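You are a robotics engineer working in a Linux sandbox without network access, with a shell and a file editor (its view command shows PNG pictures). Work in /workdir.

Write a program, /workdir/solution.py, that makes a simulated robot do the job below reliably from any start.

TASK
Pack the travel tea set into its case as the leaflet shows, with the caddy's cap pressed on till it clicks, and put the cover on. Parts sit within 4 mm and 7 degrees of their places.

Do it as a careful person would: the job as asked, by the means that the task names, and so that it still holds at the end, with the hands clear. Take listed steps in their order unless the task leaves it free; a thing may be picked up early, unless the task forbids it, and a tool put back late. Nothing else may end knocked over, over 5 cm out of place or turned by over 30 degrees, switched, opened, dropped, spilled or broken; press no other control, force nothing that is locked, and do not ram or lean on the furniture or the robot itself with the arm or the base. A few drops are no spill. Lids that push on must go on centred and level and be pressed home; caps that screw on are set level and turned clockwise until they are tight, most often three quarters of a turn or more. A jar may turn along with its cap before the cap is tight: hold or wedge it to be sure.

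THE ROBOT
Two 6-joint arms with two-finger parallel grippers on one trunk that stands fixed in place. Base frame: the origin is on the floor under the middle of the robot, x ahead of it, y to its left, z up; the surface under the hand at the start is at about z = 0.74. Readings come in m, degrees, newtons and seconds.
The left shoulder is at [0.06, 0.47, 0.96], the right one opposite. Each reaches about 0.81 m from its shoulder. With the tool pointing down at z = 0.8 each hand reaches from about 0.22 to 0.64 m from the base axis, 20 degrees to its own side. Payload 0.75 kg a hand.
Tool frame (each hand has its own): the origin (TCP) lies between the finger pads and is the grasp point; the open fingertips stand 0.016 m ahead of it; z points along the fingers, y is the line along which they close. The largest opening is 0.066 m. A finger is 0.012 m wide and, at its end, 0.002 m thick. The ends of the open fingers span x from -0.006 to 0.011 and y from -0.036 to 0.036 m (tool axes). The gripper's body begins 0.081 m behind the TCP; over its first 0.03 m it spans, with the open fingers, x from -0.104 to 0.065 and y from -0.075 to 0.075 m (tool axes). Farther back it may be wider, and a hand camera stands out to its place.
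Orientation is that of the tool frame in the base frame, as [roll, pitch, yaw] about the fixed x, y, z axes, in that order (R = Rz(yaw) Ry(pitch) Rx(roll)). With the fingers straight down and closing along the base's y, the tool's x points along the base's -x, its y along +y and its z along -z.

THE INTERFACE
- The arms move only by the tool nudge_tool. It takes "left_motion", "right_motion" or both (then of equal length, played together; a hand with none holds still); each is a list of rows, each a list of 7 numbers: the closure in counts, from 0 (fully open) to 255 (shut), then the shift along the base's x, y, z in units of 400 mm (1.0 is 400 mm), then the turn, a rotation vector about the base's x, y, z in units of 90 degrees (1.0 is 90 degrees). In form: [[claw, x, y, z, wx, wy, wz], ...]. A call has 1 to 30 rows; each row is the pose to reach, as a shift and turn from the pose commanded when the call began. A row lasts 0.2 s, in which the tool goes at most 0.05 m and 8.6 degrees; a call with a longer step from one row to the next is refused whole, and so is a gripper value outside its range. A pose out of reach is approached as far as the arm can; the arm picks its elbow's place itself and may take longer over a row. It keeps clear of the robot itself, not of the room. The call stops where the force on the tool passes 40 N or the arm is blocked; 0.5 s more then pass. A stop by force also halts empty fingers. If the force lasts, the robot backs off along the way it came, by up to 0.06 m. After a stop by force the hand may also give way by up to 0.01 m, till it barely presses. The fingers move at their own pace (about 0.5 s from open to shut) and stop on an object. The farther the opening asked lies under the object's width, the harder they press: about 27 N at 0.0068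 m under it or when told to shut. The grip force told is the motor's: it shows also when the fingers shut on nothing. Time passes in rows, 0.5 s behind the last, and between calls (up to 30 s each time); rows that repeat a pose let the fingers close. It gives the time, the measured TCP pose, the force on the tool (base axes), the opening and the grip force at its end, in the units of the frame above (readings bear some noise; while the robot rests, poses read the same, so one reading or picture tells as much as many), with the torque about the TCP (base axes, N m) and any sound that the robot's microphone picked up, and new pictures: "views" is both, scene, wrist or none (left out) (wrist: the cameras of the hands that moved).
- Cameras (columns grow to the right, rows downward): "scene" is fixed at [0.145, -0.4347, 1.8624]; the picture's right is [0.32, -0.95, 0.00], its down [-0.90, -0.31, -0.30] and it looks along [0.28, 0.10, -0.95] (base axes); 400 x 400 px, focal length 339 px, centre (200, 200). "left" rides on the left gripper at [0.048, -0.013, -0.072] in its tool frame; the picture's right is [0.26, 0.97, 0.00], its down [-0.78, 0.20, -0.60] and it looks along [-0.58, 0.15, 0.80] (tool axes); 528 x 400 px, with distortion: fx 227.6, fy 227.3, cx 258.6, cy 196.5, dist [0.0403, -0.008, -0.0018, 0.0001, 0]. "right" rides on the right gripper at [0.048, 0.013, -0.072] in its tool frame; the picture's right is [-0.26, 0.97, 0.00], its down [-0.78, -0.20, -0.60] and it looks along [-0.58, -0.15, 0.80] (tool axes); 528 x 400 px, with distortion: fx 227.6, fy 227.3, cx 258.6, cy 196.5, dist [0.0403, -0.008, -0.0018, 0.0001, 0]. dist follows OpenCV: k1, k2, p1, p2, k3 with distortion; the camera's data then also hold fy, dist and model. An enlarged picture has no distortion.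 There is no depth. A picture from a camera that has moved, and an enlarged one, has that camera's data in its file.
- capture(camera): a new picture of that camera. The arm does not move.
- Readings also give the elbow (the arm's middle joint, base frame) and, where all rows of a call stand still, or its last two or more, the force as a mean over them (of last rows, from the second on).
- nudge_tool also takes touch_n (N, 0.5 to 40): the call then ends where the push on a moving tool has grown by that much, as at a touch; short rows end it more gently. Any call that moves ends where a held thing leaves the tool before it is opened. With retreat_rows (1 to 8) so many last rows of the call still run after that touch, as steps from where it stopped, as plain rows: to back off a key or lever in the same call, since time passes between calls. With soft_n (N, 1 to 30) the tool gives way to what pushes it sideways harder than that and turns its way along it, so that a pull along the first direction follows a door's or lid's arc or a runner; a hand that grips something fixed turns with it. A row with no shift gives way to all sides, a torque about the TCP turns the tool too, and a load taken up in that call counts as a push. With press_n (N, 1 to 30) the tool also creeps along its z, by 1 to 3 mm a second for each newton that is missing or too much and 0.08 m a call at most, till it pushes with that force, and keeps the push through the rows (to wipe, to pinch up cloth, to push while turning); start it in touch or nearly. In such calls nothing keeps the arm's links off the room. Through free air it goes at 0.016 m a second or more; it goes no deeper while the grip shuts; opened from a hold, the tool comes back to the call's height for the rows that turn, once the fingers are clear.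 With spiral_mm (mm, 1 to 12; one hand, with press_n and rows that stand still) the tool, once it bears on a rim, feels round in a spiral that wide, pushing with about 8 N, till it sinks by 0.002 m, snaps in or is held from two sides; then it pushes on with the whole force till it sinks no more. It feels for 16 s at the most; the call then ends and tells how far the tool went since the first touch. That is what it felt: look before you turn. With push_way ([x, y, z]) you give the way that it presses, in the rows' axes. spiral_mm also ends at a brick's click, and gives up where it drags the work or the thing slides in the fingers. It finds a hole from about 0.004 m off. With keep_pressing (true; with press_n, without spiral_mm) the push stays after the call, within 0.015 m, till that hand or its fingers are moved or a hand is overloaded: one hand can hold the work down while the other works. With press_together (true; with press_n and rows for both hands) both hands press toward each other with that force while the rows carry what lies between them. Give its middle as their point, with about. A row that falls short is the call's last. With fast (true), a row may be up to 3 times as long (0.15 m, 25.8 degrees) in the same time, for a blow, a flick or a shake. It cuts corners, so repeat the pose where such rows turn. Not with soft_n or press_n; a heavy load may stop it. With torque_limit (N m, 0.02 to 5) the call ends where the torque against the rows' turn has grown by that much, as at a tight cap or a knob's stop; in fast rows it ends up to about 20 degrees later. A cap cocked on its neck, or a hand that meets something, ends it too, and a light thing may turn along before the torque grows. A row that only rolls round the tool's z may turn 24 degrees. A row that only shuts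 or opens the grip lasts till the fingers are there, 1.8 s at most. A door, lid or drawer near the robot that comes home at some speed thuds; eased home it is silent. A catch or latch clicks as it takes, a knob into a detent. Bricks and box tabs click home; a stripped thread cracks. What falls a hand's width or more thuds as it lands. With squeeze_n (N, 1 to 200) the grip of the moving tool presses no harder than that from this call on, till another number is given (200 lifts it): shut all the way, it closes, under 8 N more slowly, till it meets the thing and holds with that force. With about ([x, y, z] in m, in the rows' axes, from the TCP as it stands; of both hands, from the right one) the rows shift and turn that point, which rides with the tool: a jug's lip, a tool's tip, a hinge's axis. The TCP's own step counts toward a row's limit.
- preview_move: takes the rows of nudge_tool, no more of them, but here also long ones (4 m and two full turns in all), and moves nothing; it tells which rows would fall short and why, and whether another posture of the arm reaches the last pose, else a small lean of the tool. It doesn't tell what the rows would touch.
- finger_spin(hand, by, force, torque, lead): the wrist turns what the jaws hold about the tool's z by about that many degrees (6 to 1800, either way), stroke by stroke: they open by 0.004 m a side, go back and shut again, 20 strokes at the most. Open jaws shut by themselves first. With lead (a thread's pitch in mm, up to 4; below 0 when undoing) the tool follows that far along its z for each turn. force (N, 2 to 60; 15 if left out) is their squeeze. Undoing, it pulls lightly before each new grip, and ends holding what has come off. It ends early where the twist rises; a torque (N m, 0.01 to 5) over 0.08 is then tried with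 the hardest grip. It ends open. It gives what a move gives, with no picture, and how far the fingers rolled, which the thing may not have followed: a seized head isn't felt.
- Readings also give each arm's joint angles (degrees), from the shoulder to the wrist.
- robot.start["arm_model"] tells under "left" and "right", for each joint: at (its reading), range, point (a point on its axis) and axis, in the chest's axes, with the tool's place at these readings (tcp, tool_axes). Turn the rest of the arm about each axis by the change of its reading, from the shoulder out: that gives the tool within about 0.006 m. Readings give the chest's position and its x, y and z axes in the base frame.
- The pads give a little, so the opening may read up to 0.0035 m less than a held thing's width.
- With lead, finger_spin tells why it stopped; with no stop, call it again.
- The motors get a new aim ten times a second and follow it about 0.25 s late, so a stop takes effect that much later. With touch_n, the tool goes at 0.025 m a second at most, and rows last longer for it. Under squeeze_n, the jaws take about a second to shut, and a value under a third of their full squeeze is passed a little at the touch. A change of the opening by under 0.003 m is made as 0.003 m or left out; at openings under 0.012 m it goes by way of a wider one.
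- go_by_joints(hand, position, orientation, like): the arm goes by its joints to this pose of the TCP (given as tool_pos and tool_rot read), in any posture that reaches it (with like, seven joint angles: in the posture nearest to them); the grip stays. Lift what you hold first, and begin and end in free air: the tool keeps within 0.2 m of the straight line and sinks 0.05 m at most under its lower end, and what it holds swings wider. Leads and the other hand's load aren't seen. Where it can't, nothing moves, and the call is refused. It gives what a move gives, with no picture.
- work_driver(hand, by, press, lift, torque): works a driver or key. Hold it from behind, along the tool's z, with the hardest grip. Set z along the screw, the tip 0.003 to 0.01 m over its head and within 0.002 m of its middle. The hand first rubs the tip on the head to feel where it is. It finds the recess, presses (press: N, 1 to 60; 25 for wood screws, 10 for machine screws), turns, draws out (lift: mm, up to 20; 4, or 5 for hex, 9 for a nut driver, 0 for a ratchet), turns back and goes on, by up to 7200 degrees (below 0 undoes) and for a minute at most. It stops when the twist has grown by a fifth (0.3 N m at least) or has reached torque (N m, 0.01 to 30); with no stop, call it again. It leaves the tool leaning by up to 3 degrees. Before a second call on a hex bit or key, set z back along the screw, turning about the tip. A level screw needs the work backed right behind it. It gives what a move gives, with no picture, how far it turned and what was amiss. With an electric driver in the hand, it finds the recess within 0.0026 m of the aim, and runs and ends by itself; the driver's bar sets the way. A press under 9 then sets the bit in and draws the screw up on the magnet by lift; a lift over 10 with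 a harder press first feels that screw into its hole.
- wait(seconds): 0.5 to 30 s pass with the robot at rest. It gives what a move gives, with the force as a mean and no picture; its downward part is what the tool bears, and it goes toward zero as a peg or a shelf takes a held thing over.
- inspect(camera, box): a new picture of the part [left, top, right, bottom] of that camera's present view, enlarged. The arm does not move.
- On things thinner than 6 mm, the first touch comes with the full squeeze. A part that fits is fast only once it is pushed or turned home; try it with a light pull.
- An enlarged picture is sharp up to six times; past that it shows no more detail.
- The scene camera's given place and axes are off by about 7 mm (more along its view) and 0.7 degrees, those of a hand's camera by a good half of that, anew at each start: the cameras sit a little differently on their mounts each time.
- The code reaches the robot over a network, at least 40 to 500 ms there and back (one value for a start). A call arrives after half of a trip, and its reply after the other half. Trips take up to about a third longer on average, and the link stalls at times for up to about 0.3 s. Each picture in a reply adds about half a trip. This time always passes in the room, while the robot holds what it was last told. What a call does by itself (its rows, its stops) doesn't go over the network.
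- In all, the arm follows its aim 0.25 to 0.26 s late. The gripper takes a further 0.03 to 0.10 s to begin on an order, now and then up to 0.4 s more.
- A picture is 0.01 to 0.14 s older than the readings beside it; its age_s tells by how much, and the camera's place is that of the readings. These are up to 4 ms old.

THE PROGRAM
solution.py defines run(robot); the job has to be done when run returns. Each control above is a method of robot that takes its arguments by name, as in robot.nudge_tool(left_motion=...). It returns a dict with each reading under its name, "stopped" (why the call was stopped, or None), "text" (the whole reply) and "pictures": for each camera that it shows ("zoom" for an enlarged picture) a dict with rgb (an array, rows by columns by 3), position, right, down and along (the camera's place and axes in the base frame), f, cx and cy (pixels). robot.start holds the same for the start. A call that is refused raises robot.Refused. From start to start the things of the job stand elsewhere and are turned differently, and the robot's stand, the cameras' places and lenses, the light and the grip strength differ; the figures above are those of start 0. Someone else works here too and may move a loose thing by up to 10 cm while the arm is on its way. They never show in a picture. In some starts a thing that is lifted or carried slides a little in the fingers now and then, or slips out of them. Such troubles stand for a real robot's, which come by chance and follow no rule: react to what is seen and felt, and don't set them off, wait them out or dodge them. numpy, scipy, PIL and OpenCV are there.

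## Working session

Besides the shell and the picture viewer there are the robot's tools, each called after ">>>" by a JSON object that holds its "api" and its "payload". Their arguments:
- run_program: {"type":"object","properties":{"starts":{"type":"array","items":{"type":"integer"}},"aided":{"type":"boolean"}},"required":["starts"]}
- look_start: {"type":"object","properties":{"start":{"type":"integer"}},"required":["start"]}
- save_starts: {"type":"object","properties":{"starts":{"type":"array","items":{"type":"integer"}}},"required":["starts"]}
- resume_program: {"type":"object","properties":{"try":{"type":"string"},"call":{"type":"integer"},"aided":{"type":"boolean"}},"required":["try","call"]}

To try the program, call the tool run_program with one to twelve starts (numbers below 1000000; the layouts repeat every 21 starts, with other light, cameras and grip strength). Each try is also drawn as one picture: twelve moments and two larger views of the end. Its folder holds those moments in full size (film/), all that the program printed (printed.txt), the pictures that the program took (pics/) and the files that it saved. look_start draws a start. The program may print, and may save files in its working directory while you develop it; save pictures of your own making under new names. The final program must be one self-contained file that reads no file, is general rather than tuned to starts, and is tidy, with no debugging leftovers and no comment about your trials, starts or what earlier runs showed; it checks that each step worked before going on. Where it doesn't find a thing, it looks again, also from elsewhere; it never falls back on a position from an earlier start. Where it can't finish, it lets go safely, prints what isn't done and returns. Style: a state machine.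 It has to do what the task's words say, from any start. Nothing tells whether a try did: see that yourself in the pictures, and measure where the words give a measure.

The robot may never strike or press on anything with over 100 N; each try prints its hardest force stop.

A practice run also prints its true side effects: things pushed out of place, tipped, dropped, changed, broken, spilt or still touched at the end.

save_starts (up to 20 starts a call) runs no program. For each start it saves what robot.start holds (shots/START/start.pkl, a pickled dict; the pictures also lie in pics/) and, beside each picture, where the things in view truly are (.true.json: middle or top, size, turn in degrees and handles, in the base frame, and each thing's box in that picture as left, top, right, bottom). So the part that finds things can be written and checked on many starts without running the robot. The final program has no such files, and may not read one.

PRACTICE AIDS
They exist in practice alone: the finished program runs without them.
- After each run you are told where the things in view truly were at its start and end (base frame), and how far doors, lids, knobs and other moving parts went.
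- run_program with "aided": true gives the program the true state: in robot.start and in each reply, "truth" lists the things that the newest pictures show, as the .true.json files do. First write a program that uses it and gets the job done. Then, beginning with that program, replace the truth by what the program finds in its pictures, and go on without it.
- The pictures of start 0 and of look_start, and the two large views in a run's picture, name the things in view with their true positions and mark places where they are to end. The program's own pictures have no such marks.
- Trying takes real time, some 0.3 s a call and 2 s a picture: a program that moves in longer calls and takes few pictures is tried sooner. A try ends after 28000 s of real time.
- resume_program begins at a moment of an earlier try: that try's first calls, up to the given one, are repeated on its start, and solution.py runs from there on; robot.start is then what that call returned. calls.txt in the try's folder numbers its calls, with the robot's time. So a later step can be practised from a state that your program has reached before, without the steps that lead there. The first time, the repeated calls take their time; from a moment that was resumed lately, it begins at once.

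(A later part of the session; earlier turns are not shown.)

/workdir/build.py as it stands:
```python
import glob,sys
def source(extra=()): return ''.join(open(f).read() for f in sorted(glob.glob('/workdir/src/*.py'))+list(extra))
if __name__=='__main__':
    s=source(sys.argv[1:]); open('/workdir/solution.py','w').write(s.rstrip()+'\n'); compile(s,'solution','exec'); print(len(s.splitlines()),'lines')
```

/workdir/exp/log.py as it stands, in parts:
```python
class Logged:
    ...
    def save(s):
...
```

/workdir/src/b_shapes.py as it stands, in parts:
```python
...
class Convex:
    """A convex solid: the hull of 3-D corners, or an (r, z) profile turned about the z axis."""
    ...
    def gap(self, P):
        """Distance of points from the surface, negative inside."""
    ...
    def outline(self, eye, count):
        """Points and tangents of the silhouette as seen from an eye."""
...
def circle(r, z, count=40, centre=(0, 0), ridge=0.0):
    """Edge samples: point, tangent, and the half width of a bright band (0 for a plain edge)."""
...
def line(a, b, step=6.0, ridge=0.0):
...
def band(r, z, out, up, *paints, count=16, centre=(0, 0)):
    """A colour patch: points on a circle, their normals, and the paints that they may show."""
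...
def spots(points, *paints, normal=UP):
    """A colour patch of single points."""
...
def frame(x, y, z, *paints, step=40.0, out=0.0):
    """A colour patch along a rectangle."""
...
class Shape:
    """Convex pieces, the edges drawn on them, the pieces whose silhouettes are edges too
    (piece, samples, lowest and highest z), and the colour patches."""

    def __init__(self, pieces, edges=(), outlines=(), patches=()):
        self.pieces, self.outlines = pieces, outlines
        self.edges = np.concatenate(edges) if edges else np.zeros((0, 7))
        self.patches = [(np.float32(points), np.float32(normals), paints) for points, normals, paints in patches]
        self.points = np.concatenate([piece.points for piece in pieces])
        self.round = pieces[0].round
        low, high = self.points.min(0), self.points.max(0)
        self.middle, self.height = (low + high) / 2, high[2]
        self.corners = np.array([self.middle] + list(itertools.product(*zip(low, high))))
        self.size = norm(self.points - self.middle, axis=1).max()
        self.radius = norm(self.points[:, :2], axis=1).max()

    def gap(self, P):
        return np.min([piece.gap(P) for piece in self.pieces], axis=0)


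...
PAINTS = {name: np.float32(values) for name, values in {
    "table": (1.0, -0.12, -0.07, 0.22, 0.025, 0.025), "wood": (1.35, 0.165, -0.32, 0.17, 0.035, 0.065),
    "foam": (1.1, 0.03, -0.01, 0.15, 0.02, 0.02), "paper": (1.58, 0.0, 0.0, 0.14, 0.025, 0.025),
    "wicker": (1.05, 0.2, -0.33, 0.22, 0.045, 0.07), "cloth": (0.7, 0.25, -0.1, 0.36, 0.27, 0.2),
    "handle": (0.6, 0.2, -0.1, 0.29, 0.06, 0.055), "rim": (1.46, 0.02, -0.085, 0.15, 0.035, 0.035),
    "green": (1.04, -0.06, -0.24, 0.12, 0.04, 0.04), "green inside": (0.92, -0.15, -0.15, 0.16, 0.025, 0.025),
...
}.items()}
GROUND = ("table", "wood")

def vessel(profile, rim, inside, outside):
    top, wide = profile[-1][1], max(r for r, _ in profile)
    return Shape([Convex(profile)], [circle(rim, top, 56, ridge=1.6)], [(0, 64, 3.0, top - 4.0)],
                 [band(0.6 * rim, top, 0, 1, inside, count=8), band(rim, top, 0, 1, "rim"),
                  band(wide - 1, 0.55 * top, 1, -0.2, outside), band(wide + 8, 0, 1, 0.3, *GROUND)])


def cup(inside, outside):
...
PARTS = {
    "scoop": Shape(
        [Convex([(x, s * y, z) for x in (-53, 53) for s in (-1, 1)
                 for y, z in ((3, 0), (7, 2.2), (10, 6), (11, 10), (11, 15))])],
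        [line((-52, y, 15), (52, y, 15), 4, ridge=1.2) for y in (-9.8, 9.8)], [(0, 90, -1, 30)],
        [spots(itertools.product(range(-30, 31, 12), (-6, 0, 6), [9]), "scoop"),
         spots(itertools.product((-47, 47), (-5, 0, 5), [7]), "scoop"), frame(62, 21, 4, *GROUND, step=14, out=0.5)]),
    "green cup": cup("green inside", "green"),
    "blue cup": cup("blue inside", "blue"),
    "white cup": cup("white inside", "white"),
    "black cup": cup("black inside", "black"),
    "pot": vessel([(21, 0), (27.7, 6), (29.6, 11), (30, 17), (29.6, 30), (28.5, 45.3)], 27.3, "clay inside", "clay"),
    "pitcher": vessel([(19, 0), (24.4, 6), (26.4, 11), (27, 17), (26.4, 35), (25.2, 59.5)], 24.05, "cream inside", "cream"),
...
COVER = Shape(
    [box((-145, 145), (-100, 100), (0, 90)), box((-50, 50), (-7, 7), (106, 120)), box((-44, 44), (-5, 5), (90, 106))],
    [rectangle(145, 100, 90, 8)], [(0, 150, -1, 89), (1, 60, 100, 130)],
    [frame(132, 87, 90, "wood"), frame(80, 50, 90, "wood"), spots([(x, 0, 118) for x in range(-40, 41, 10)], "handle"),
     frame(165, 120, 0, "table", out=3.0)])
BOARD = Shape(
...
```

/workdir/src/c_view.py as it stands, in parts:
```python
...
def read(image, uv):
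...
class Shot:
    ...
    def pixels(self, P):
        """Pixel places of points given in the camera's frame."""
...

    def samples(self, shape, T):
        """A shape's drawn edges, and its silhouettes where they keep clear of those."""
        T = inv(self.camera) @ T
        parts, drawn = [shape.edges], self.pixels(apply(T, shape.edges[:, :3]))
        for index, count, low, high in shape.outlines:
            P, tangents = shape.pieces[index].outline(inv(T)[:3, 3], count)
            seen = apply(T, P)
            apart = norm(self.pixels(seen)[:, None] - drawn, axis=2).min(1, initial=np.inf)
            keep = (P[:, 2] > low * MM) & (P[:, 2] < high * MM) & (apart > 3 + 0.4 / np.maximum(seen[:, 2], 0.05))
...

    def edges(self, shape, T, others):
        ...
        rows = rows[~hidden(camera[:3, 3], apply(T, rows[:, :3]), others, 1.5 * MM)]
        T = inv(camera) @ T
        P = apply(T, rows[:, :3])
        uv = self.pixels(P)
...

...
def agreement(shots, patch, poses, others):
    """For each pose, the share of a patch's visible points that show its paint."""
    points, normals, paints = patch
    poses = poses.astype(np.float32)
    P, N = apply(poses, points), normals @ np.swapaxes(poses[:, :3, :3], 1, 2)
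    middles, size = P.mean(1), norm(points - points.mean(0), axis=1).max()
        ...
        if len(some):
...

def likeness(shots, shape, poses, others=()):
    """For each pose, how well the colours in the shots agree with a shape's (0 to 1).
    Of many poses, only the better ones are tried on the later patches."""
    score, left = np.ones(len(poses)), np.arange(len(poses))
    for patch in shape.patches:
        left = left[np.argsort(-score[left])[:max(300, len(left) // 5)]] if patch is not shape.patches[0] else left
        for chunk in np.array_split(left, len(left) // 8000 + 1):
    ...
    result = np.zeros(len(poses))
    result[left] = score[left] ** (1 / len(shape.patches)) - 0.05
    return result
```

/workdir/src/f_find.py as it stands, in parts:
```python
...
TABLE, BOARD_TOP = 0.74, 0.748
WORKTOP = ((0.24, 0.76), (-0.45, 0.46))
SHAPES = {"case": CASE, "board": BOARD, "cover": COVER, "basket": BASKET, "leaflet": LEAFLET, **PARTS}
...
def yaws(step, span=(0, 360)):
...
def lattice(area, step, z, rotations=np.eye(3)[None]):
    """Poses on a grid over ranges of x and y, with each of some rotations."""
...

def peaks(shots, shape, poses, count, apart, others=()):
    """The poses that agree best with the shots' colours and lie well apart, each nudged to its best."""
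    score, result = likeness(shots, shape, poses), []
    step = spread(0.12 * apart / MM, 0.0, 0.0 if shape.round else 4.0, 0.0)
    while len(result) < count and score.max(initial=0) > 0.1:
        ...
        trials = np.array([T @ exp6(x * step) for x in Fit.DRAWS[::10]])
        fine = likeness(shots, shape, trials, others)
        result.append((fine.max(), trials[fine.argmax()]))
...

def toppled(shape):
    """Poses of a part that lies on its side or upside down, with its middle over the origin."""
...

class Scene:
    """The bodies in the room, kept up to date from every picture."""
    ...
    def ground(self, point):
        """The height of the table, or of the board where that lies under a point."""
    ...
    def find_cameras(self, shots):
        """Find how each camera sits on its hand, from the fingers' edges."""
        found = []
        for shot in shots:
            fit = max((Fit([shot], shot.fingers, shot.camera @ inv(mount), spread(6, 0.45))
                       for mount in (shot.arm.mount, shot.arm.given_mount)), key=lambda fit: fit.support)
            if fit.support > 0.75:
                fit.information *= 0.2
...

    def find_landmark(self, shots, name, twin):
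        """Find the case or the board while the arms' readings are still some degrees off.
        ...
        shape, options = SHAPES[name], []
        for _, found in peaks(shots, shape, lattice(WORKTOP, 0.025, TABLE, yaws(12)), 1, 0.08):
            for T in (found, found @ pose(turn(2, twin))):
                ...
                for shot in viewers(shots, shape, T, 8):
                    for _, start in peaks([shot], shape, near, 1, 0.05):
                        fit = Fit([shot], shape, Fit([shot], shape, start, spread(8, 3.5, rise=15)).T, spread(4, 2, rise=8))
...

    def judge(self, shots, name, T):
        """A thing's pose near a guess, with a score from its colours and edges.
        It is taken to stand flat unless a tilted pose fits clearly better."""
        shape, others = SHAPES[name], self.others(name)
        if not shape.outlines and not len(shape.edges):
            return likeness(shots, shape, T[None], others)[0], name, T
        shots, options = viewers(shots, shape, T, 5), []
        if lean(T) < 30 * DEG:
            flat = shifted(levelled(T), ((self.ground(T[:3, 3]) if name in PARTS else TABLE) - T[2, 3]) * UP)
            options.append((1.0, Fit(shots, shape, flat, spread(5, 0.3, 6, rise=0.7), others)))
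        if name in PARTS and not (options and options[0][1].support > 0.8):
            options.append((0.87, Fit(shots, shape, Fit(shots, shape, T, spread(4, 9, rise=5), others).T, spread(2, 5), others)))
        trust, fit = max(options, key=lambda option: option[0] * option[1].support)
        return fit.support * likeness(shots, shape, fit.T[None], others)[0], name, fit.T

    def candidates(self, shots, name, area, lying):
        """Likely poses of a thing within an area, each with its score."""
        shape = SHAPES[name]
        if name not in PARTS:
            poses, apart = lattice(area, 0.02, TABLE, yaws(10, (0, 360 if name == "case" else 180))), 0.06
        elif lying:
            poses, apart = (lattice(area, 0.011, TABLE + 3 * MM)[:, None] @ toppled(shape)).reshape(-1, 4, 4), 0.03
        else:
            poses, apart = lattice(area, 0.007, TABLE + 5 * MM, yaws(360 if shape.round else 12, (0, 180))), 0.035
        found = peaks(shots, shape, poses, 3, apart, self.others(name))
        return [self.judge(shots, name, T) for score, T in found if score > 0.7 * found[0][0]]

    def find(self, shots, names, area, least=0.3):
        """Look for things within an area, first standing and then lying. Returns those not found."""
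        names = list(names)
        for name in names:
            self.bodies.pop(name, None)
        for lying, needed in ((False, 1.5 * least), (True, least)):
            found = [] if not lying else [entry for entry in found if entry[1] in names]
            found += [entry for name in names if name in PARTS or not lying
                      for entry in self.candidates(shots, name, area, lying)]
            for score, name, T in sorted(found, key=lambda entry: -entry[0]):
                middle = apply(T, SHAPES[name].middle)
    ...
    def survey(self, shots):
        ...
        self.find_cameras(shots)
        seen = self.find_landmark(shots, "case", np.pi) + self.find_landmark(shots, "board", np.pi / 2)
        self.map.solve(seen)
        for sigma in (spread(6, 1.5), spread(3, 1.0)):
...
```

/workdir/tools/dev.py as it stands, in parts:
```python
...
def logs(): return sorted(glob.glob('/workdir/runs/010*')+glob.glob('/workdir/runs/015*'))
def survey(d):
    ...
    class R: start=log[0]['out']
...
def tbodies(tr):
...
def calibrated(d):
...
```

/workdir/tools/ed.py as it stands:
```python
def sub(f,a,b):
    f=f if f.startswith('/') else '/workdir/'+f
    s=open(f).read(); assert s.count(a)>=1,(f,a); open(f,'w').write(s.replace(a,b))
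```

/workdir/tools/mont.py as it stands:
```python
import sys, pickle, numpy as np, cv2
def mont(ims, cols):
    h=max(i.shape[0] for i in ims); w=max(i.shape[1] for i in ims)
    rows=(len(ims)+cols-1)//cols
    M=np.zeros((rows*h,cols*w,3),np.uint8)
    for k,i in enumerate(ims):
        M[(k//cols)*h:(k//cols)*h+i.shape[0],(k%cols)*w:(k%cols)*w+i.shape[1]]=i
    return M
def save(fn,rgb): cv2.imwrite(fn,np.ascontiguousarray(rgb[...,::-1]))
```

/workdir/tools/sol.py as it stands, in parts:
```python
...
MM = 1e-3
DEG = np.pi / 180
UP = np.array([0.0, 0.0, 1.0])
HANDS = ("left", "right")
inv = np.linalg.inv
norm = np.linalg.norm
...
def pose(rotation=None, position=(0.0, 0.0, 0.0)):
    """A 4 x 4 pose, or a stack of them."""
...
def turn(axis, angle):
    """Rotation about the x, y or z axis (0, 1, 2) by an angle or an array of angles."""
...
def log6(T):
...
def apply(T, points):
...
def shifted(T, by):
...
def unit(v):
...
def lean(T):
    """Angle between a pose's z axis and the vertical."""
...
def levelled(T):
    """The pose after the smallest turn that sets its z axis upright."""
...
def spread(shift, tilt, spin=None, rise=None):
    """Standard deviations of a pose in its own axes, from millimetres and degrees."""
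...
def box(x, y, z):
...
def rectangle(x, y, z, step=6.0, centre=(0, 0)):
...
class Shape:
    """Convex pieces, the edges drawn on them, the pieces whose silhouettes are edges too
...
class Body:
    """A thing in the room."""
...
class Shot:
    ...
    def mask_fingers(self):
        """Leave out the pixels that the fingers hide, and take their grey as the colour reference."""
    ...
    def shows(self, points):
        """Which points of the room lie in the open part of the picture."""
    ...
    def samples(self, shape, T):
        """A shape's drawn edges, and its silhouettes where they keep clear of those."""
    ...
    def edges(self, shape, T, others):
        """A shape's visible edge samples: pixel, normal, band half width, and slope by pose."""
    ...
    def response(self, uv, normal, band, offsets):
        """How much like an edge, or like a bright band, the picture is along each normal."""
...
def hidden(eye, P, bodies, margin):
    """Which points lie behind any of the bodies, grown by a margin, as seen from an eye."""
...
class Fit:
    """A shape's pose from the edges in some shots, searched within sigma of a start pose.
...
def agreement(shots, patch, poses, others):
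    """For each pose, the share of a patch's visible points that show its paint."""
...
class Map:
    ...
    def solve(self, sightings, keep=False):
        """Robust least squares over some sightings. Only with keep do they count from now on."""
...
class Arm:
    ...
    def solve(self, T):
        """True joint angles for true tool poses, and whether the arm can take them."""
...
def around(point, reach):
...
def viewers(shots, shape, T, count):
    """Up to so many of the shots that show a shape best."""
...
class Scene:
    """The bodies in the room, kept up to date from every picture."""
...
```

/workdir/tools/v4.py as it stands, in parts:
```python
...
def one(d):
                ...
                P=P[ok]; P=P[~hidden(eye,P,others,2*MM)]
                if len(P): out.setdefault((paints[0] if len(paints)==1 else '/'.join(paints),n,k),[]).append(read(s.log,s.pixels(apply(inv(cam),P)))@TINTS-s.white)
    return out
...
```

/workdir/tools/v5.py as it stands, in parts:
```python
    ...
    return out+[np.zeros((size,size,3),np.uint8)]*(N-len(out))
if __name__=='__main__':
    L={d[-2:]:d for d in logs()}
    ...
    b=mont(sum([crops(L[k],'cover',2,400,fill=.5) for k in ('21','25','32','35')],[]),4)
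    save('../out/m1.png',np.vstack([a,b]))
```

View /workdir/out/m1.png

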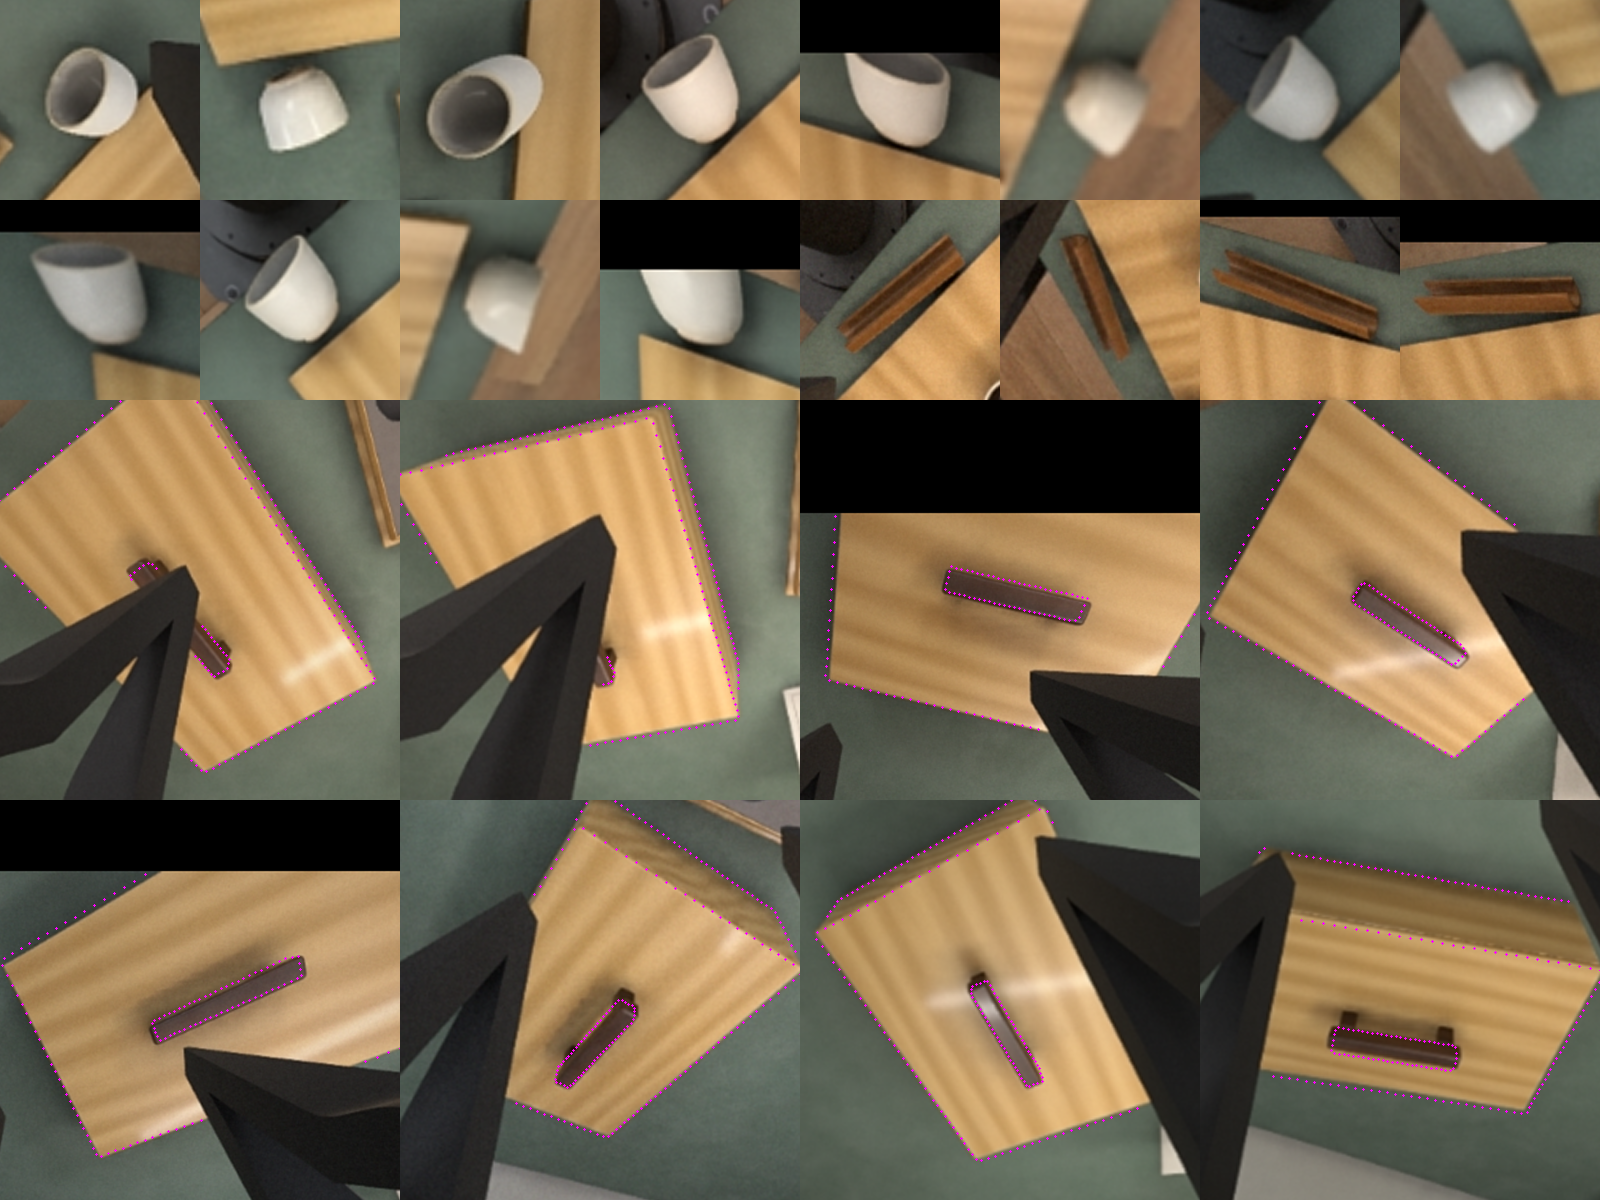

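```bash
cd /workdir/tools; export OMP_NUM_THREADS=1 OPENBLAS_NUM_THREADS=1; cat > v6.py <<'E'
from dev import *
from multiprocessing import Pool
def cover(p):
    X,Y,H,hx,hy,h0,h1=p
    return Shape([box((-X,X),(-Y,Y),(0,H)),box((-hx,hx),(-hy,hy),(h0,h1))],[rectangle(X,Y,H,8)],[(0,150,-1,H-1),(1,60,H,140)])
def one(a):
    d,p=a; arms,shots,B=calibrated(d); sh=cover(p); T=B['cover'].T; H=np.zeros((7,7)); g=np.zeros(7); sup=[]
    for s in viewers(shots,sh,T,4):
        f=Fit([s],sh,T,spread(4,.5,1.)); f=Fit([s],sh,f.T,spread(1,.3)); sup.append(f.support)
        if f.support<.5: continue
        cam=s.camera; rows=s.samples(sh,f.T); rows=rows[s.shows(apply(f.T,rows[:,:3]))]; rows=rows[~hidden(cam[:3,3],apply(f.T,rows[:,:3]),[Body('',sh,f.T)],-.6*MM)]
        uv,nr,bd,J=s.edges(sh,f.T,[]); off=np.arange(-3.5,3.6,.125); R=s.response(uv,nr,bd,off); i=R.argmax(1); ok=(i>0)&(i<len(off)-1)&(R.max(1)>.1); o=off[i]
        P=rows[:,:3]/MM; hd=P[:,2]>p[2]+2; j=J[:,:3]*MM
        A=np.c_[~hd*j[:,0]*P[:,0]/p[0],~hd*j[:,1]*P[:,1]/p[1],~hd*j[:,2]*P[:,2]/p[2],hd*j[:,0]*P[:,0]/p[3],hd*j[:,1]*P[:,1]/p[4],hd*j[:,2]*(p[6]-P[:,2])/(p[6]-p[5]),hd*j[:,2]*(P[:,2]-p[5])/(p[6]-p[5]),J]
        w=ok/(1+(o/1.2)**2)*.5; F=A.T@(A*w[:,None]); b=A.T@(w*o); sg=spread(2,.3,.5,1.5)**-2.; F[7:,7:]+=np.diag(sg); b[7:]-=sg*log6(inv(T)@f.T)
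        K=F[:7,7:]@inv(F[7:,7:]); H+=F[:7,:7]-K@F[7:,:7]; g+=b[:7]-K@b[7:]
    return H,g,np.mean(sup)
if __name__=='__main__':
    print([t for t in survey(logs()[0])[2] if 'cover' in t['name']][0])
    p=np.array([145,100,90,50,7,106,120.]); P=Pool(2)
    for it in range(5):
        r=P.map(one,[(d,p) for d in logs()]); H=sum(e[0] for e in r); p=p+np.linalg.solve(H,sum(e[1] for e in r)); print(p,np.sqrt(np.diag(inv(H))),np.mean([e[2] for e in r]))
E
python v6.py
```

```text
{'name': 'bamboo case cover', 'centre': [0.473, -0.697, 0.8], 'size': [0.29, 0.2, 0.12], 'yaw': 178.0, 'tilt': 0, 'foot_top_z': [0.74, 0.86], 'handles': [[0.473, -0.697, 0.853]]}
[144.13  99.16  86.85  52.39   7.5  106.28 118.1 ] [0.14 0.1  0.21 0.23 0.07 0.27 0.26] 0.848754856375771
[144.13  99.15  86.75  53.8    7.64 106.85 117.99] [0.13 0.1  0.19 0.15 0.06 0.24 0.24] 0.9142461973391837
[144.11  99.15  86.74  54.11   7.66 106.91 117.96] [0.13 0.1  0.19 0.12 0.06 0.23 0.23] 0.9290736667142676
[144.11  99.16  86.73  54.19   7.66 106.91 117.92] [0.13 0.1  0.19 0.12 0.06 0.23 0.23] 0.9302906855374683
[144.11  99.15  86.75  54.21   7.66 106.94 117.93] [0.13 0.1  0.19 0.12 0.06 0.23 0.23] 0.930943259980078
```

```bash
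cd /workdir/tools; export OMP_NUM_THREADS=1 OPENBLAS_NUM_THREADS=1; python - <<'E'
from ed import sub
f='src/b_shapes.py'
sub(f,'''    [box((-145, 145), (-100, 100), (0, 90)), box((-50, 50), (-7, 7), (106, 120)), box((-44, 44), (-5, 5), (90, 106))],
    [rectangle(145, 100, 90, 8)], [(0, 150, -1, 89), (1, 60, 100, 130)],
    [frame(132, 87, 90, "wood"), frame(80, 50, 90, "wood"), spots([(x, 0, 118) for x in range(-40, 41, 10)], "handle"),
     frame(165, 120, 0, "table", out=3.0)])''','''    [box((-144.1, 144.1), (-99.2, 99.2), (0, 86.8)), box((-54.2, 54.2), (-7.7, 7.7), (107, 118)),
     box((-46, 46), (-5, 5), (86.8, 107))],
    [rectangle(144.1, 99.2, 86.8, 8)], [(0, 150, -1, 86), (1, 60, 100, 130)],
    [frame(130, 85, 87, "wood", step=70), spots([(x, 0, 116) for x in range(-36, 37, 12)], "handle"),
     frame(165, 120, 0, "table", out=3.0), frame(80, 50, 87, "wood")])''')
sub(f,'''        self.pieces, self.outlines = pieces, outlines
        self.edges = np.concatenate(edges) if edges else np.zeros((0, 7))
        self.patches = [(np.float32(points), np.float32(normals), paints) for points, normals, paints in patches]
        self.points = np.concatenate([piece.points for piece in pieces])
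        self.round = pieces[0].round
''','''        self.pieces, self.patches, self.round = pieces, patches, pieces[0].round
        self.points = np.concatenate([piece.points for piece in pieces])
        self.outlines = [(Convex(self.points / MM) if i is None else pieces[i], *rest) for i, *rest in outlines]
        self.edges = np.concatenate(edges) if edges else np.zeros((0, 7))
        self.plain = self.edges[self.round | (self.edges[:, 6] == 0)]
        self.plain[:, :2] -= 0.8 * self.plain[:, 6:] * unit(self.plain[:, :2])
        self.plain[:, 6] = 0
''')
sub(f,'''    """Convex pieces, the edges drawn on them, the pieces whose silhouettes are edges too
    (piece, samples, lowest and highest z), and the colour patches."""''','''    """Convex pieces, the edges drawn on them, the silhouettes that are edges too (piece or None for
    the whole, samples, lowest and highest z), and the colour patches. The rims of a thing that
    has fallen over are not lit, so plain edges then stand in for the bright bands."""''')
s=open('../'+f).read(); a=s.index('    "scoop": Shape('); b=s.index('    "green cup": cup(')
open('../'+f,'w').write(s[:a]+'''    "scoop": Shape(
        [Convex([(x, side * y, z) for x in (-53, 53) for y, z in part])
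         for side in (-1, 1) for part in ([(0, 0), (4, 0.6), (8, 3.4), (6.2, 5), (0, 2.4)],
                                          [(8, 3.4), (10.3, 7), (11, 11), (11, 15), (8.6, 15), (8.6, 10), (6.2, 5)])],
        [line((-52, y, 15), (52, y, 15), 4, ridge=1.2) for y in (-9.8, 9.8)]
        + [line((x, side * a[0], a[1]), (x, side * b[0], b[1]), 2) for x in (-53, 53) for side in (-1, 1)
           for a, b in (((0, 2.4), (6.2, 5)), ((6.2, 5), (8.6, 10)))],
        [(None, 90, -1, 14.5)],
        [spots(itertools.product(range(-30, 31, 12), (-5, 5), [8]), "scoop"),
         spots(itertools.product((-47, 47), (-5, 0, 5), [6]), "scoop"), frame(62, 21, 4, *GROUND, step=14, out=0.5)]),
'''+s[b:])
sub(f,'''                  band(wide - 1, 0.55 * top, 1, -0.2, outside), band''','''                  band(wide - 1, np.tile([0.35, 0.55, 0.75], 10) * top, 1, -0.2, outside, count=30), band''')
sub(f,'''GROUND = (''','''PAINTS.update({name + " lit": (values + np.float32([0.25, 0, 0, 0.15, 0.01, 0.01])) for name, values in PAINTS.items()})
GROUND = (''')
f='src/c_view.py'
s=open('../'+f).read(); a=s.index('    def samples(self, shape, T):'); b=s.index('        T = inv(camera) @ T\n        P = apply(T, rows[:, :3])')
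open('../'+f,'w').write(s[:a]+'''    def samples(self, shape, T, others):
        """A shape's visible drawn edges, and its silhouettes where they keep clear of those."""
        camera, fallen = self.camera, lean(T) > 35 * DEG
        seen, parts = inv(camera) @ T, [shape.plain if fallen else shape.edges]
        for piece, count, low, high in shape.outlines:
            P, tangents = piece.outline(inv(seen)[:3, 3], count)
            parts.append(np.c_[P, tangents, np.zeros(count)][fallen | (P[:, 2] > low * MM) & (P[:, 2] < high * MM)])
        rows = np.concatenate(parts)
        some = np.flatnonzero(self.shows(apply(T, rows[:, :3])))
        some = some[~hidden(camera[:3, 3], apply(T, rows[some, :3]), [Body("", shape, T)], -0.6 * MM)]
        P, drawn = apply(seen, rows[some, :3]), some < len(parts[0])
        uv = self.pixels(P)
        apart = norm(uv[:, None] - uv[drawn], axis=2).min(1, initial=np.inf)
        rows = rows[some[drawn | (apart > 3 + 0.4 / np.maximum(P[:, 2], 0.05))]]
        return rows[~hidden(camera[:3, 3], apply(T, rows[:, :3]), others, 1.5 * MM)]

    def edges(self, shape, T, others):
        """A shape's visible edge samples: pixel, normal, band half width, and slope by pose."""
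        rows = self.samples(shape, T, others)
'''+s[b:].replace('T = inv(camera) @ T\n        P = apply(T, rows','T = inv(self.camera) @ T\n        P = apply(T, rows',1))
sub(f,'''    points, normals, paints = patch
    poses = poses.astype(np.float32)
''','''    points, normals, paints, poses = np.float32(patch[0]), np.float32(patch[1]), patch[2], np.float32(poses)
''')
sub(f,'def likeness(shots, shape, poses, others=()):','def likeness(shots, patches, poses, others=()):')
sub(f,"agree with a shape's (0 to 1)","agree with some patches (0 to 1)")
sub(f,'shape.patches[0]','patches[0]'); sub(f,'in shape.patches','in patches'); sub(f,'len(shape.patches)','len(patches)')
f='src/f_find.py'
s=open('../'+f).read(); a=s.index('def toppled('); b=s.index('class Scene')
s=s[:a]+'''def toppled(shape, tilt):
    """How a part rests when tipped over by an angle: its pose over the origin, and its patches there."""
    R = turn(0, tilt)
    rest = pose(R, np.r_[-(R @ shape.middle)[:2], -(shape.points @ R[2]).min()])
    ring = circle(1.0, 0.0, 20)[:, :3] / MM
    reach = (apply(rest, shape.points) @ ring.T).max(0)[:, None] + 8 * MM
    if shape.round:
        patches = [(apply(rest, points), normals @ R.T, (paints[0] + " lit",)) for points, normals, paints in shape.patches[-2::-1]]
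    else:
        patches = [(apply(rest, points), normals, ("scoop lit",)) for points, normals, _ in shape.patches[:-1]]
    return rest, patches + [(reach * ring, unit(ring + 0.3 * UP), GROUND)]


'''+s[b:]
a=s.index('    def judge('); b=s.index('    def find(self, shots, names')
s=s[:a]+'''    def judge(self, shots, name, T):
        """A thing's pose near a guess, and the support of its edges there.
        It is taken to stand flat unless a tilted pose fits clearly better."""
        shape, others = SHAPES[name], self.others(name)
        if not shape.outlines and not len(shape.edges):
            return T, 1.0
        shots, options = viewers(shots, shape, T, 5), []
        if lean(T) < 30 * DEG:
            flat = shifted(levelled(T), ((self.ground(T[:3, 3]) if name in PARTS else TABLE) - T[2, 3]) * UP)
            options.append((1.0, Fit(shots, shape, flat, spread(5, 0.3, 6, rise=0.7), others)))
        if name in PARTS and not (options and options[0][1].support > 0.8):
            rough = Fit(shots, shape, T, spread(4, 9, rise=5), others)
            options.append((0.87, Fit(shots, shape, rough.T, spread(2, 5), others)))
        fit = max(options, key=lambda option: option[0] * option[1].support)[1]
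        return fit.T, fit.support

    def candidates(self, shots, name, area, tilt):
        """Likely poses of a thing within an area, standing or tipped over, each with its score."""
        shape, others, result = SHAPES[name], self.others(name), []
        rest, patches = toppled(shape, tilt) if tilt else (np.eye(4), shape.patches)
        if name in PARTS:
            rotations = yaws(360) if shape.round and tilt in (0, np.pi) else yaws(20 if shape.round else 12)
            poses, apart = lattice(area, 0.01 if tilt else 0.007, TABLE + 4 * MM, rotations), 0.03
            for body in self.others(name, "board"):
                poses = poses[body.gap(poses[:, :3, 3] + 10 * MM * UP) > 4 * MM]
        else:
            poses, apart = lattice(area, 0.02, TABLE, yaws(10)), 0.06
        found = peaks(shots, patches, poses, 3, apart, others)
        for score, T in found:
            if score > 0.7 * found[0][0]:
                T, support = self.judge(shots, name, T @ rest)
                result.append((support * likeness(shots, patches, (T @ inv(rest))[None], others)[0], name, T))
        return result

'''+s[b:]
open('../'+f,'w').write(s)
sub(f,'''        for lying, needed in ((False, 1.5 * least), (True, least)):
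            found = [] if not lying else [entry for entry in found if entry[1] in names]
            found += [entry for name in names if name in PARTS or not lying
                      for entry in self.candidates(shots, name, area, lying)]
''','''        found = []
        for tilts, needed in (((0,), 1.5 * least), ((55, 90, 180), least)):
            found += [entry for name in names for tilt in tilts if name in PARTS or not tilt
                      for entry in self.candidates(shots, name, area, tilt * DEG)]
''')
sub(f,'def peaks(shots, shape, poses,','def peaks(shots, patches, poses,')
sub(f,'likeness(shots, shape, poses), []','likeness(shots, patches, poses), []')
sub(f,'0.0, 0.0 if shape.round else 4.0, 0.0)','0.0, 4.0, 0.0)')
sub(f,'likeness(shots, shape, trials, others)','likeness(shots, patches, trials, others)')
sub(f,'peaks(shots, shape, lattice(WORKTOP, 0.025, TABLE, yaws(12)), 1, 0.08)','peaks(shots, shape.patches, lattice(area, 0.025, TABLE, yaws(12)), 1, 0.08)')
sub(f,'peaks([shot], shape, near','peaks([shot], shape.patches, near')
sub(f,'def find_landmark(self, shots, name, twin):','def find_landmark(self, shots, name, area, twin):')
sub(f,'''        seen = self.find_landmark(shots, "case", np.pi) + self.find_landmark(shots, "board", np.pi / 2)
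''','''        seen = self.find_landmark(shots, "case", ((0.3, 0.7), (-0.5, 0.2)), np.pi)
        seen += self.find_landmark(shots, "board", ((0.35, 0.65), (-0.15, 0.42)), np.pi / 2)
''')
E
sed -i 's/s.log,s.pixels(apply(inv(cam),P)))@TINTS-s.white/s.colour,s.pixels(apply(inv(cam),P)))/' v4.py; python d1.py
```

```text
21 36s off[ 3. -2.  0.]  cas100/5 boa100/1 cov77/8 bas82/32 lea?0.81 sco62/3(t0+72) gre68/1 blu53/2 whi76/2 bla59/1 pot63/3 pit49/2 cad71/3 cap83/1 inf60/1 lid72/2
22 37s off[-1.  4.  0.]  cas100/2 boa100/1 cov76/4 bas89/33 lea86/1 sco47/1 gre67/1 blu71/1 whi41/12(t64+44) bla72/1 pot81/2 pit76/1 cad67/1 cap83/0 inf55/1 lid72/1
23 33s off[ 6. -4. -0.]  cas100/3 boa100/0 cov79/6 bas86/32 lea?0.84 sco53/17(t0+42) gre58/2 blu67/2 whi76/1 bla69/0 pot78/2 pit62/2 cad73/3 cap78/1 inf48/2 lid70/2
24 42s off[1. 2. 0.]  cas100/2 boa100/1 cov70/1 bas87/32 lea74/7 sco51/1 gre65/1 blu64/1 whi72/2(t21-1) bla63/1 pot67/1 pit59/1 cad43/1 cap35/284(t0+109) inf52/1 lid51/1
25 37s off[0. 2. 0.]  cas100/3 boa100/1 cov74/3 bas87/32 lea81/6(y-2) sco49/1 gre67/1 blu70/1 whi69/2 bla65/1 pot52/1 pit53/1 cad41/1 cap83/0 inf47/1 lid75/1
26 40s off[ 0.  4. -0.]  cas100/3 boa100/1 cov75/3 bas90/32 lea86/7 sco46/1 gre74/1 blu71/1 whi30/496(t64+5) bla63/0 pot77/1 pit82/1 cad57/1 cap84/0 inf49/1 lid77/1
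27 37s off[-2. -0.  0.]  cas100/3 boa100/1 cov70/4 bas81/32 lea87/7 sco66/2 gre67/1 blu69/2 whi70/1 bla60/0 pot80/2 pit74/1 cad79/2 cap84/1 inf44/1 lid76/1
28 47s off[ 2.  1. -0.]  cas100/3 boa100/1 cov67/2 bas78/33 lea88/6 sco39/54(t0+93) gre66/0 blu47/2 whi75/1 bla64/1 pot68/1 pit73/1 cad63/1 cap80/0 inf42/1 lid59/2
29 29s off[-1.  0.  0.]  cas100/2 boa100/1 cov71/2 bas87/33 lea85/7 sco58/1 gre71/1 blu66/1 whi69/1 bla76/1 pot75/1 pit84/2 cad60/1 cap69/1 inf55/1 lid77/1
30 29s off[ 0.  0. -0.]  cas100/3 boa100/1 cov75/3 bas89/33 lea87/4 sco55/2 gre69/1 blu70/1 whi71/1 bla64/1 pot67/1 pit78/1 cad56/1 cap77/0 inf51/1 lid70/1
31 47s off[-0.  3.  0.]  cas100/2 boa100/1 cov82/3 bas85/41(y+2) lea?0.84 sco61/2(t0+54) gre65/2 blu64/1 whi77/2 bla61/1 pot67/1 pit75/1(t14-1) cad59/1 cap71/1 inf45/1 lid68/0
32 31s off[-0.  2. -0.]  cas100/2 boa100/1 cov68/2 bas86/32 lea88/3 sco49/1 gre66/1 blu66/1 whi67/1(t18-1) bla59/0 pot75/2 pit77/2(t15-0) cad64/1 cap85/0 inf50/1 lid72/1
33 41s off[ 5. -1.  0.]  cas100/3 boa100/2 cov74/4 bas79/32(y+2) lea86/3 sco48/2 gre66/1 blu74/1 whi32/437(t65+3) bla64/2 pot71/2 pit69/1 cad65/1 cap82/1 inf51/2 lid70/1
35 40s off[ 1. -5.  0.]  cas100/4 boa100/2 cov69/9 bas89/32 lea81/1(y-4) sco46/2 gre72/1 blu65/2 white cup:MISSING bla61/1 pot75/2(t19-1) pit81/2 cad62/2 cap82/1 inf57/1 lid78/2
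37 41s off[ 4. -2. -0.]  cas100/2 boa100/1 cov71/1 bas88/32 lea84/2 sco51/5(t42-0)(y+7) gre70/1 blu60/1 whi76/2 bla64/1 pot73/1 pit79/1 cad65/1 cap69/1 inf53/1 lid75/1
40 30s off[ 2. -5. -0.]  cas100/3 boa100/1 cov48/7 bas84/32 lea80/4 sco52/3(t18+1) gre70/1 blu67/1 whi67/2 bla71/1 pot78/2 pit72/2 cad72/2 cap71/1 inf54/1 lid77/2
```

```bash
cd /workdir/tools; export OMP_NUM_THREADS=1 OPENBLAS_NUM_THREADS=1; cat > d2.py <<'E'
# survey once, cache the scene
from d1 import *
def one(d):
    arms,shots,tr=survey(d); B=tbodies(tr); S=Scene(list(arms.values())); S.survey(shots)
    return d,({h:(a.offset,a.mount,a.base) for h,a in arms.items()},[s.play for s in shots],{n:b.T for n,b in S.bodies.items()})
def cached(d):
    arms,shots,tr=survey(d); B=tbodies(tr); A,P,T=pickle.load(open('../out/scal.pkl','rb'))[d]; S=Scene(list(arms.values()))
    for h in HANDS: arms[h].offset,arms[h].mount,arms[h].base=A[h]
    for s,p in zip(shots,P): s.play=p; s.mask_fingers()
    for n,t in T.items(): S.bodies[n]=Body(n,SHAPES[n],t)
    return S,shots,B
L={d[-2:]:d for d in logs()}
if __name__=='__main__': pickle.dump(dict(Pool(2).map(one,logs())),open('../out/scal.pkl','wb'))
E
python d2.py; cat > d3.py <<'E'
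from d2 import *
def show(k,n,tilts):
    S,shots,B=cached(L[k]); S.bodies.pop(n,None); sh=SHAPES[n]; ims=[]
    print(k,n,B[n].centre,B[n].tilt)
    for t in tilts:
        rest,pt=toppled(sh,t*DEG) if t else (np.eye(4),sh.patches)
        for sc,_,T in S.candidates(shots,n,around(B[n].centre,.05) if sys.argv[1]=='near' else WORKTOP,t*DEG):
            V=viewers(shots,sh,T,5); f=Fit(V,sh,T,spread(.3,.3),S.others()); m=apply(T,sh.middle)
            print('  ',t,'score %.2f sup %.2f n%d'%(sc,f.support,f.count),(m*1e3).round(),'lean %.0f'%(lean(T)/DEG),np.array([agreement(shots,p,(T@inv(rest))[None],S.others())[0] for p in pt]))
            if norm(m-B[n].centre)<.03:
              for s in V[:3]:
                size=200;P=apply(inv(s.camera),m); uv=s.pixels(P); K=.3*size/(227*sh.size/P[2])
                im=cv2.warpAffine(s.rgb,np.float32([[K,0,size/2-K*uv[0]],[0,K,size/2-K*uv[1]]]),(size,size),flags=cv2.INTER_CUBIC)
                for u in s.edges(sh,T,[])[0]: cv2.circle(im,tuple(int(x) for x in np.round((u-uv)*K+size/2)),0,(255,0,255),-1)
                ims.append(im)
    return ims
ims=[]
for a in sys.argv[2:]:
    k,n,t=a.split(':'); ims+=show(k,n,[int(x) for x in t.split(',')])
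save('../out/m1.png',mont(ims,9))
E
python d3.py near "22:white cup:55" "26:white cup:55" "33:white cup:55" "35:white cup:55" 21:scoop:0,55 23:scoop:0 28:scoop:0 31:scoop:0 37:scoop:0,55
```

```text
22 white cup [0.34 0.01 0.76] 64
   55 score 0.71 sup 0.83 n344 [341.   4. 760.] lean 62 [0.83 0.86 0.87 0.86]
   55 score 0.46 sup 0.60 n334 [342.  -5. 760.] lean 61 [0.66 0.66 0.91 0.86]
26 white cup [0.28 0.1  0.76] 64
   55 score 0.65 sup 0.81 n275 [272. 105. 760.] lean 64 [0.9  0.76 0.79 0.77]
33 white cup [0.27 0.04 0.76] 65
   55 score 0.67 sup 0.83 n399 [275.  42. 760.] lean 63 [0.91 0.62 0.88 0.83]
   55 score 0.34 sup 0.52 n361 [271.  42. 767.] lean 60 [0.72 0.47 0.96 0.62]
35 white cup [0.27 0.05 0.76] 65
   55 score 0.63 sup 0.79 n284 [271.  43. 760.] lean 63 [0.9  0.66 0.85 0.78]
   55 score 0.30 sup 0.45 n249 [270.  39. 767.] lean 50 [0.7  0.51 0.94 0.6 ]
21 scoop [0.32 0.01 0.76] 0
   0 score 0.40 sup 0.56 n305 [326.  13. 755.] lean 0 [0.7  0.7  0.78]
   0 score 0.16 sup 0.26 n376 [356.  -2. 755.] lean 0 [0.59 0.49 0.69]
   0 score 0.21 sup 0.39 n274 [301.  25. 755.] lean 0 [0.61 0.51 0.58]
   55 score 0.60 sup 0.69 n394 [326.  13. 758.] lean 67 [0.86 0.85 0.9 ]
   55 score 0.26 sup 0.35 n326 [316.  58. 749.] lean 52 [0.68 0.76 0.74]
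   55 score 0.47 sup 0.58 n420 [352.  -0. 758.] lean 61 [0.86 0.79 0.78]
23 scoop [0.34 0.02 0.76] 0
   0 score 0.42 sup 0.53 n344 [346.  15. 755.] lean 0 [0.9  0.79 0.72]
   0 score 0.24 sup 0.40 n320 [345. -19. 756.] lean 0 [0.73 0.47 0.64]
   0 score 0.24 sup 0.37 n316 [346.  58. 756.] lean 0 [0.69 0.44 0.69]
28 scoop [0.34 0.32 0.76] 0
   0 score 0.38 sup 0.52 n319 [341. 321. 756.] lean 0 [0.83 0.82 0.61]
   0 score 0.09 sup 0.26 n224 [354. 288. 752.] lean 3 [0.61 0.08 0.69]
   0 score 0.16 sup 0.30 n284 [342. 357. 755.] lean 0 [0.58 0.59 0.43]
31 scoop [0.34 0.12 0.76] 0
   0 score 0.42 sup 0.51 n351 [335. 120. 755.] lean 0 [0.88 0.87 0.74]
   0 score 0.19 sup 0.32 n301 [335. 157. 755.] lean 0 [0.7  0.44 0.65]
   0 score 0.23 sup 0.39 n354 [335.  88. 755.] lean 0 [0.74 0.42 0.65]
37 scoop [0.28 0.07 0.75] 42
   0 score 0.18 sup 0.42 n337 [298.  69. 748.] lean 0 [0.46 0.34 0.43]
   0 score 0.10 sup 0.32 n325 [301. 102. 748.] lean 0 [0.38 0.17 0.51]
   55 score 0.65 sup 0.82 n445 [287.  70. 751.] lean 51 [0.91 0.88 0.62]
   55 score 0.31 sup 0.41 n437 [307. 116. 756.] lean 62 [0.6  0.74 0.9 ]
```

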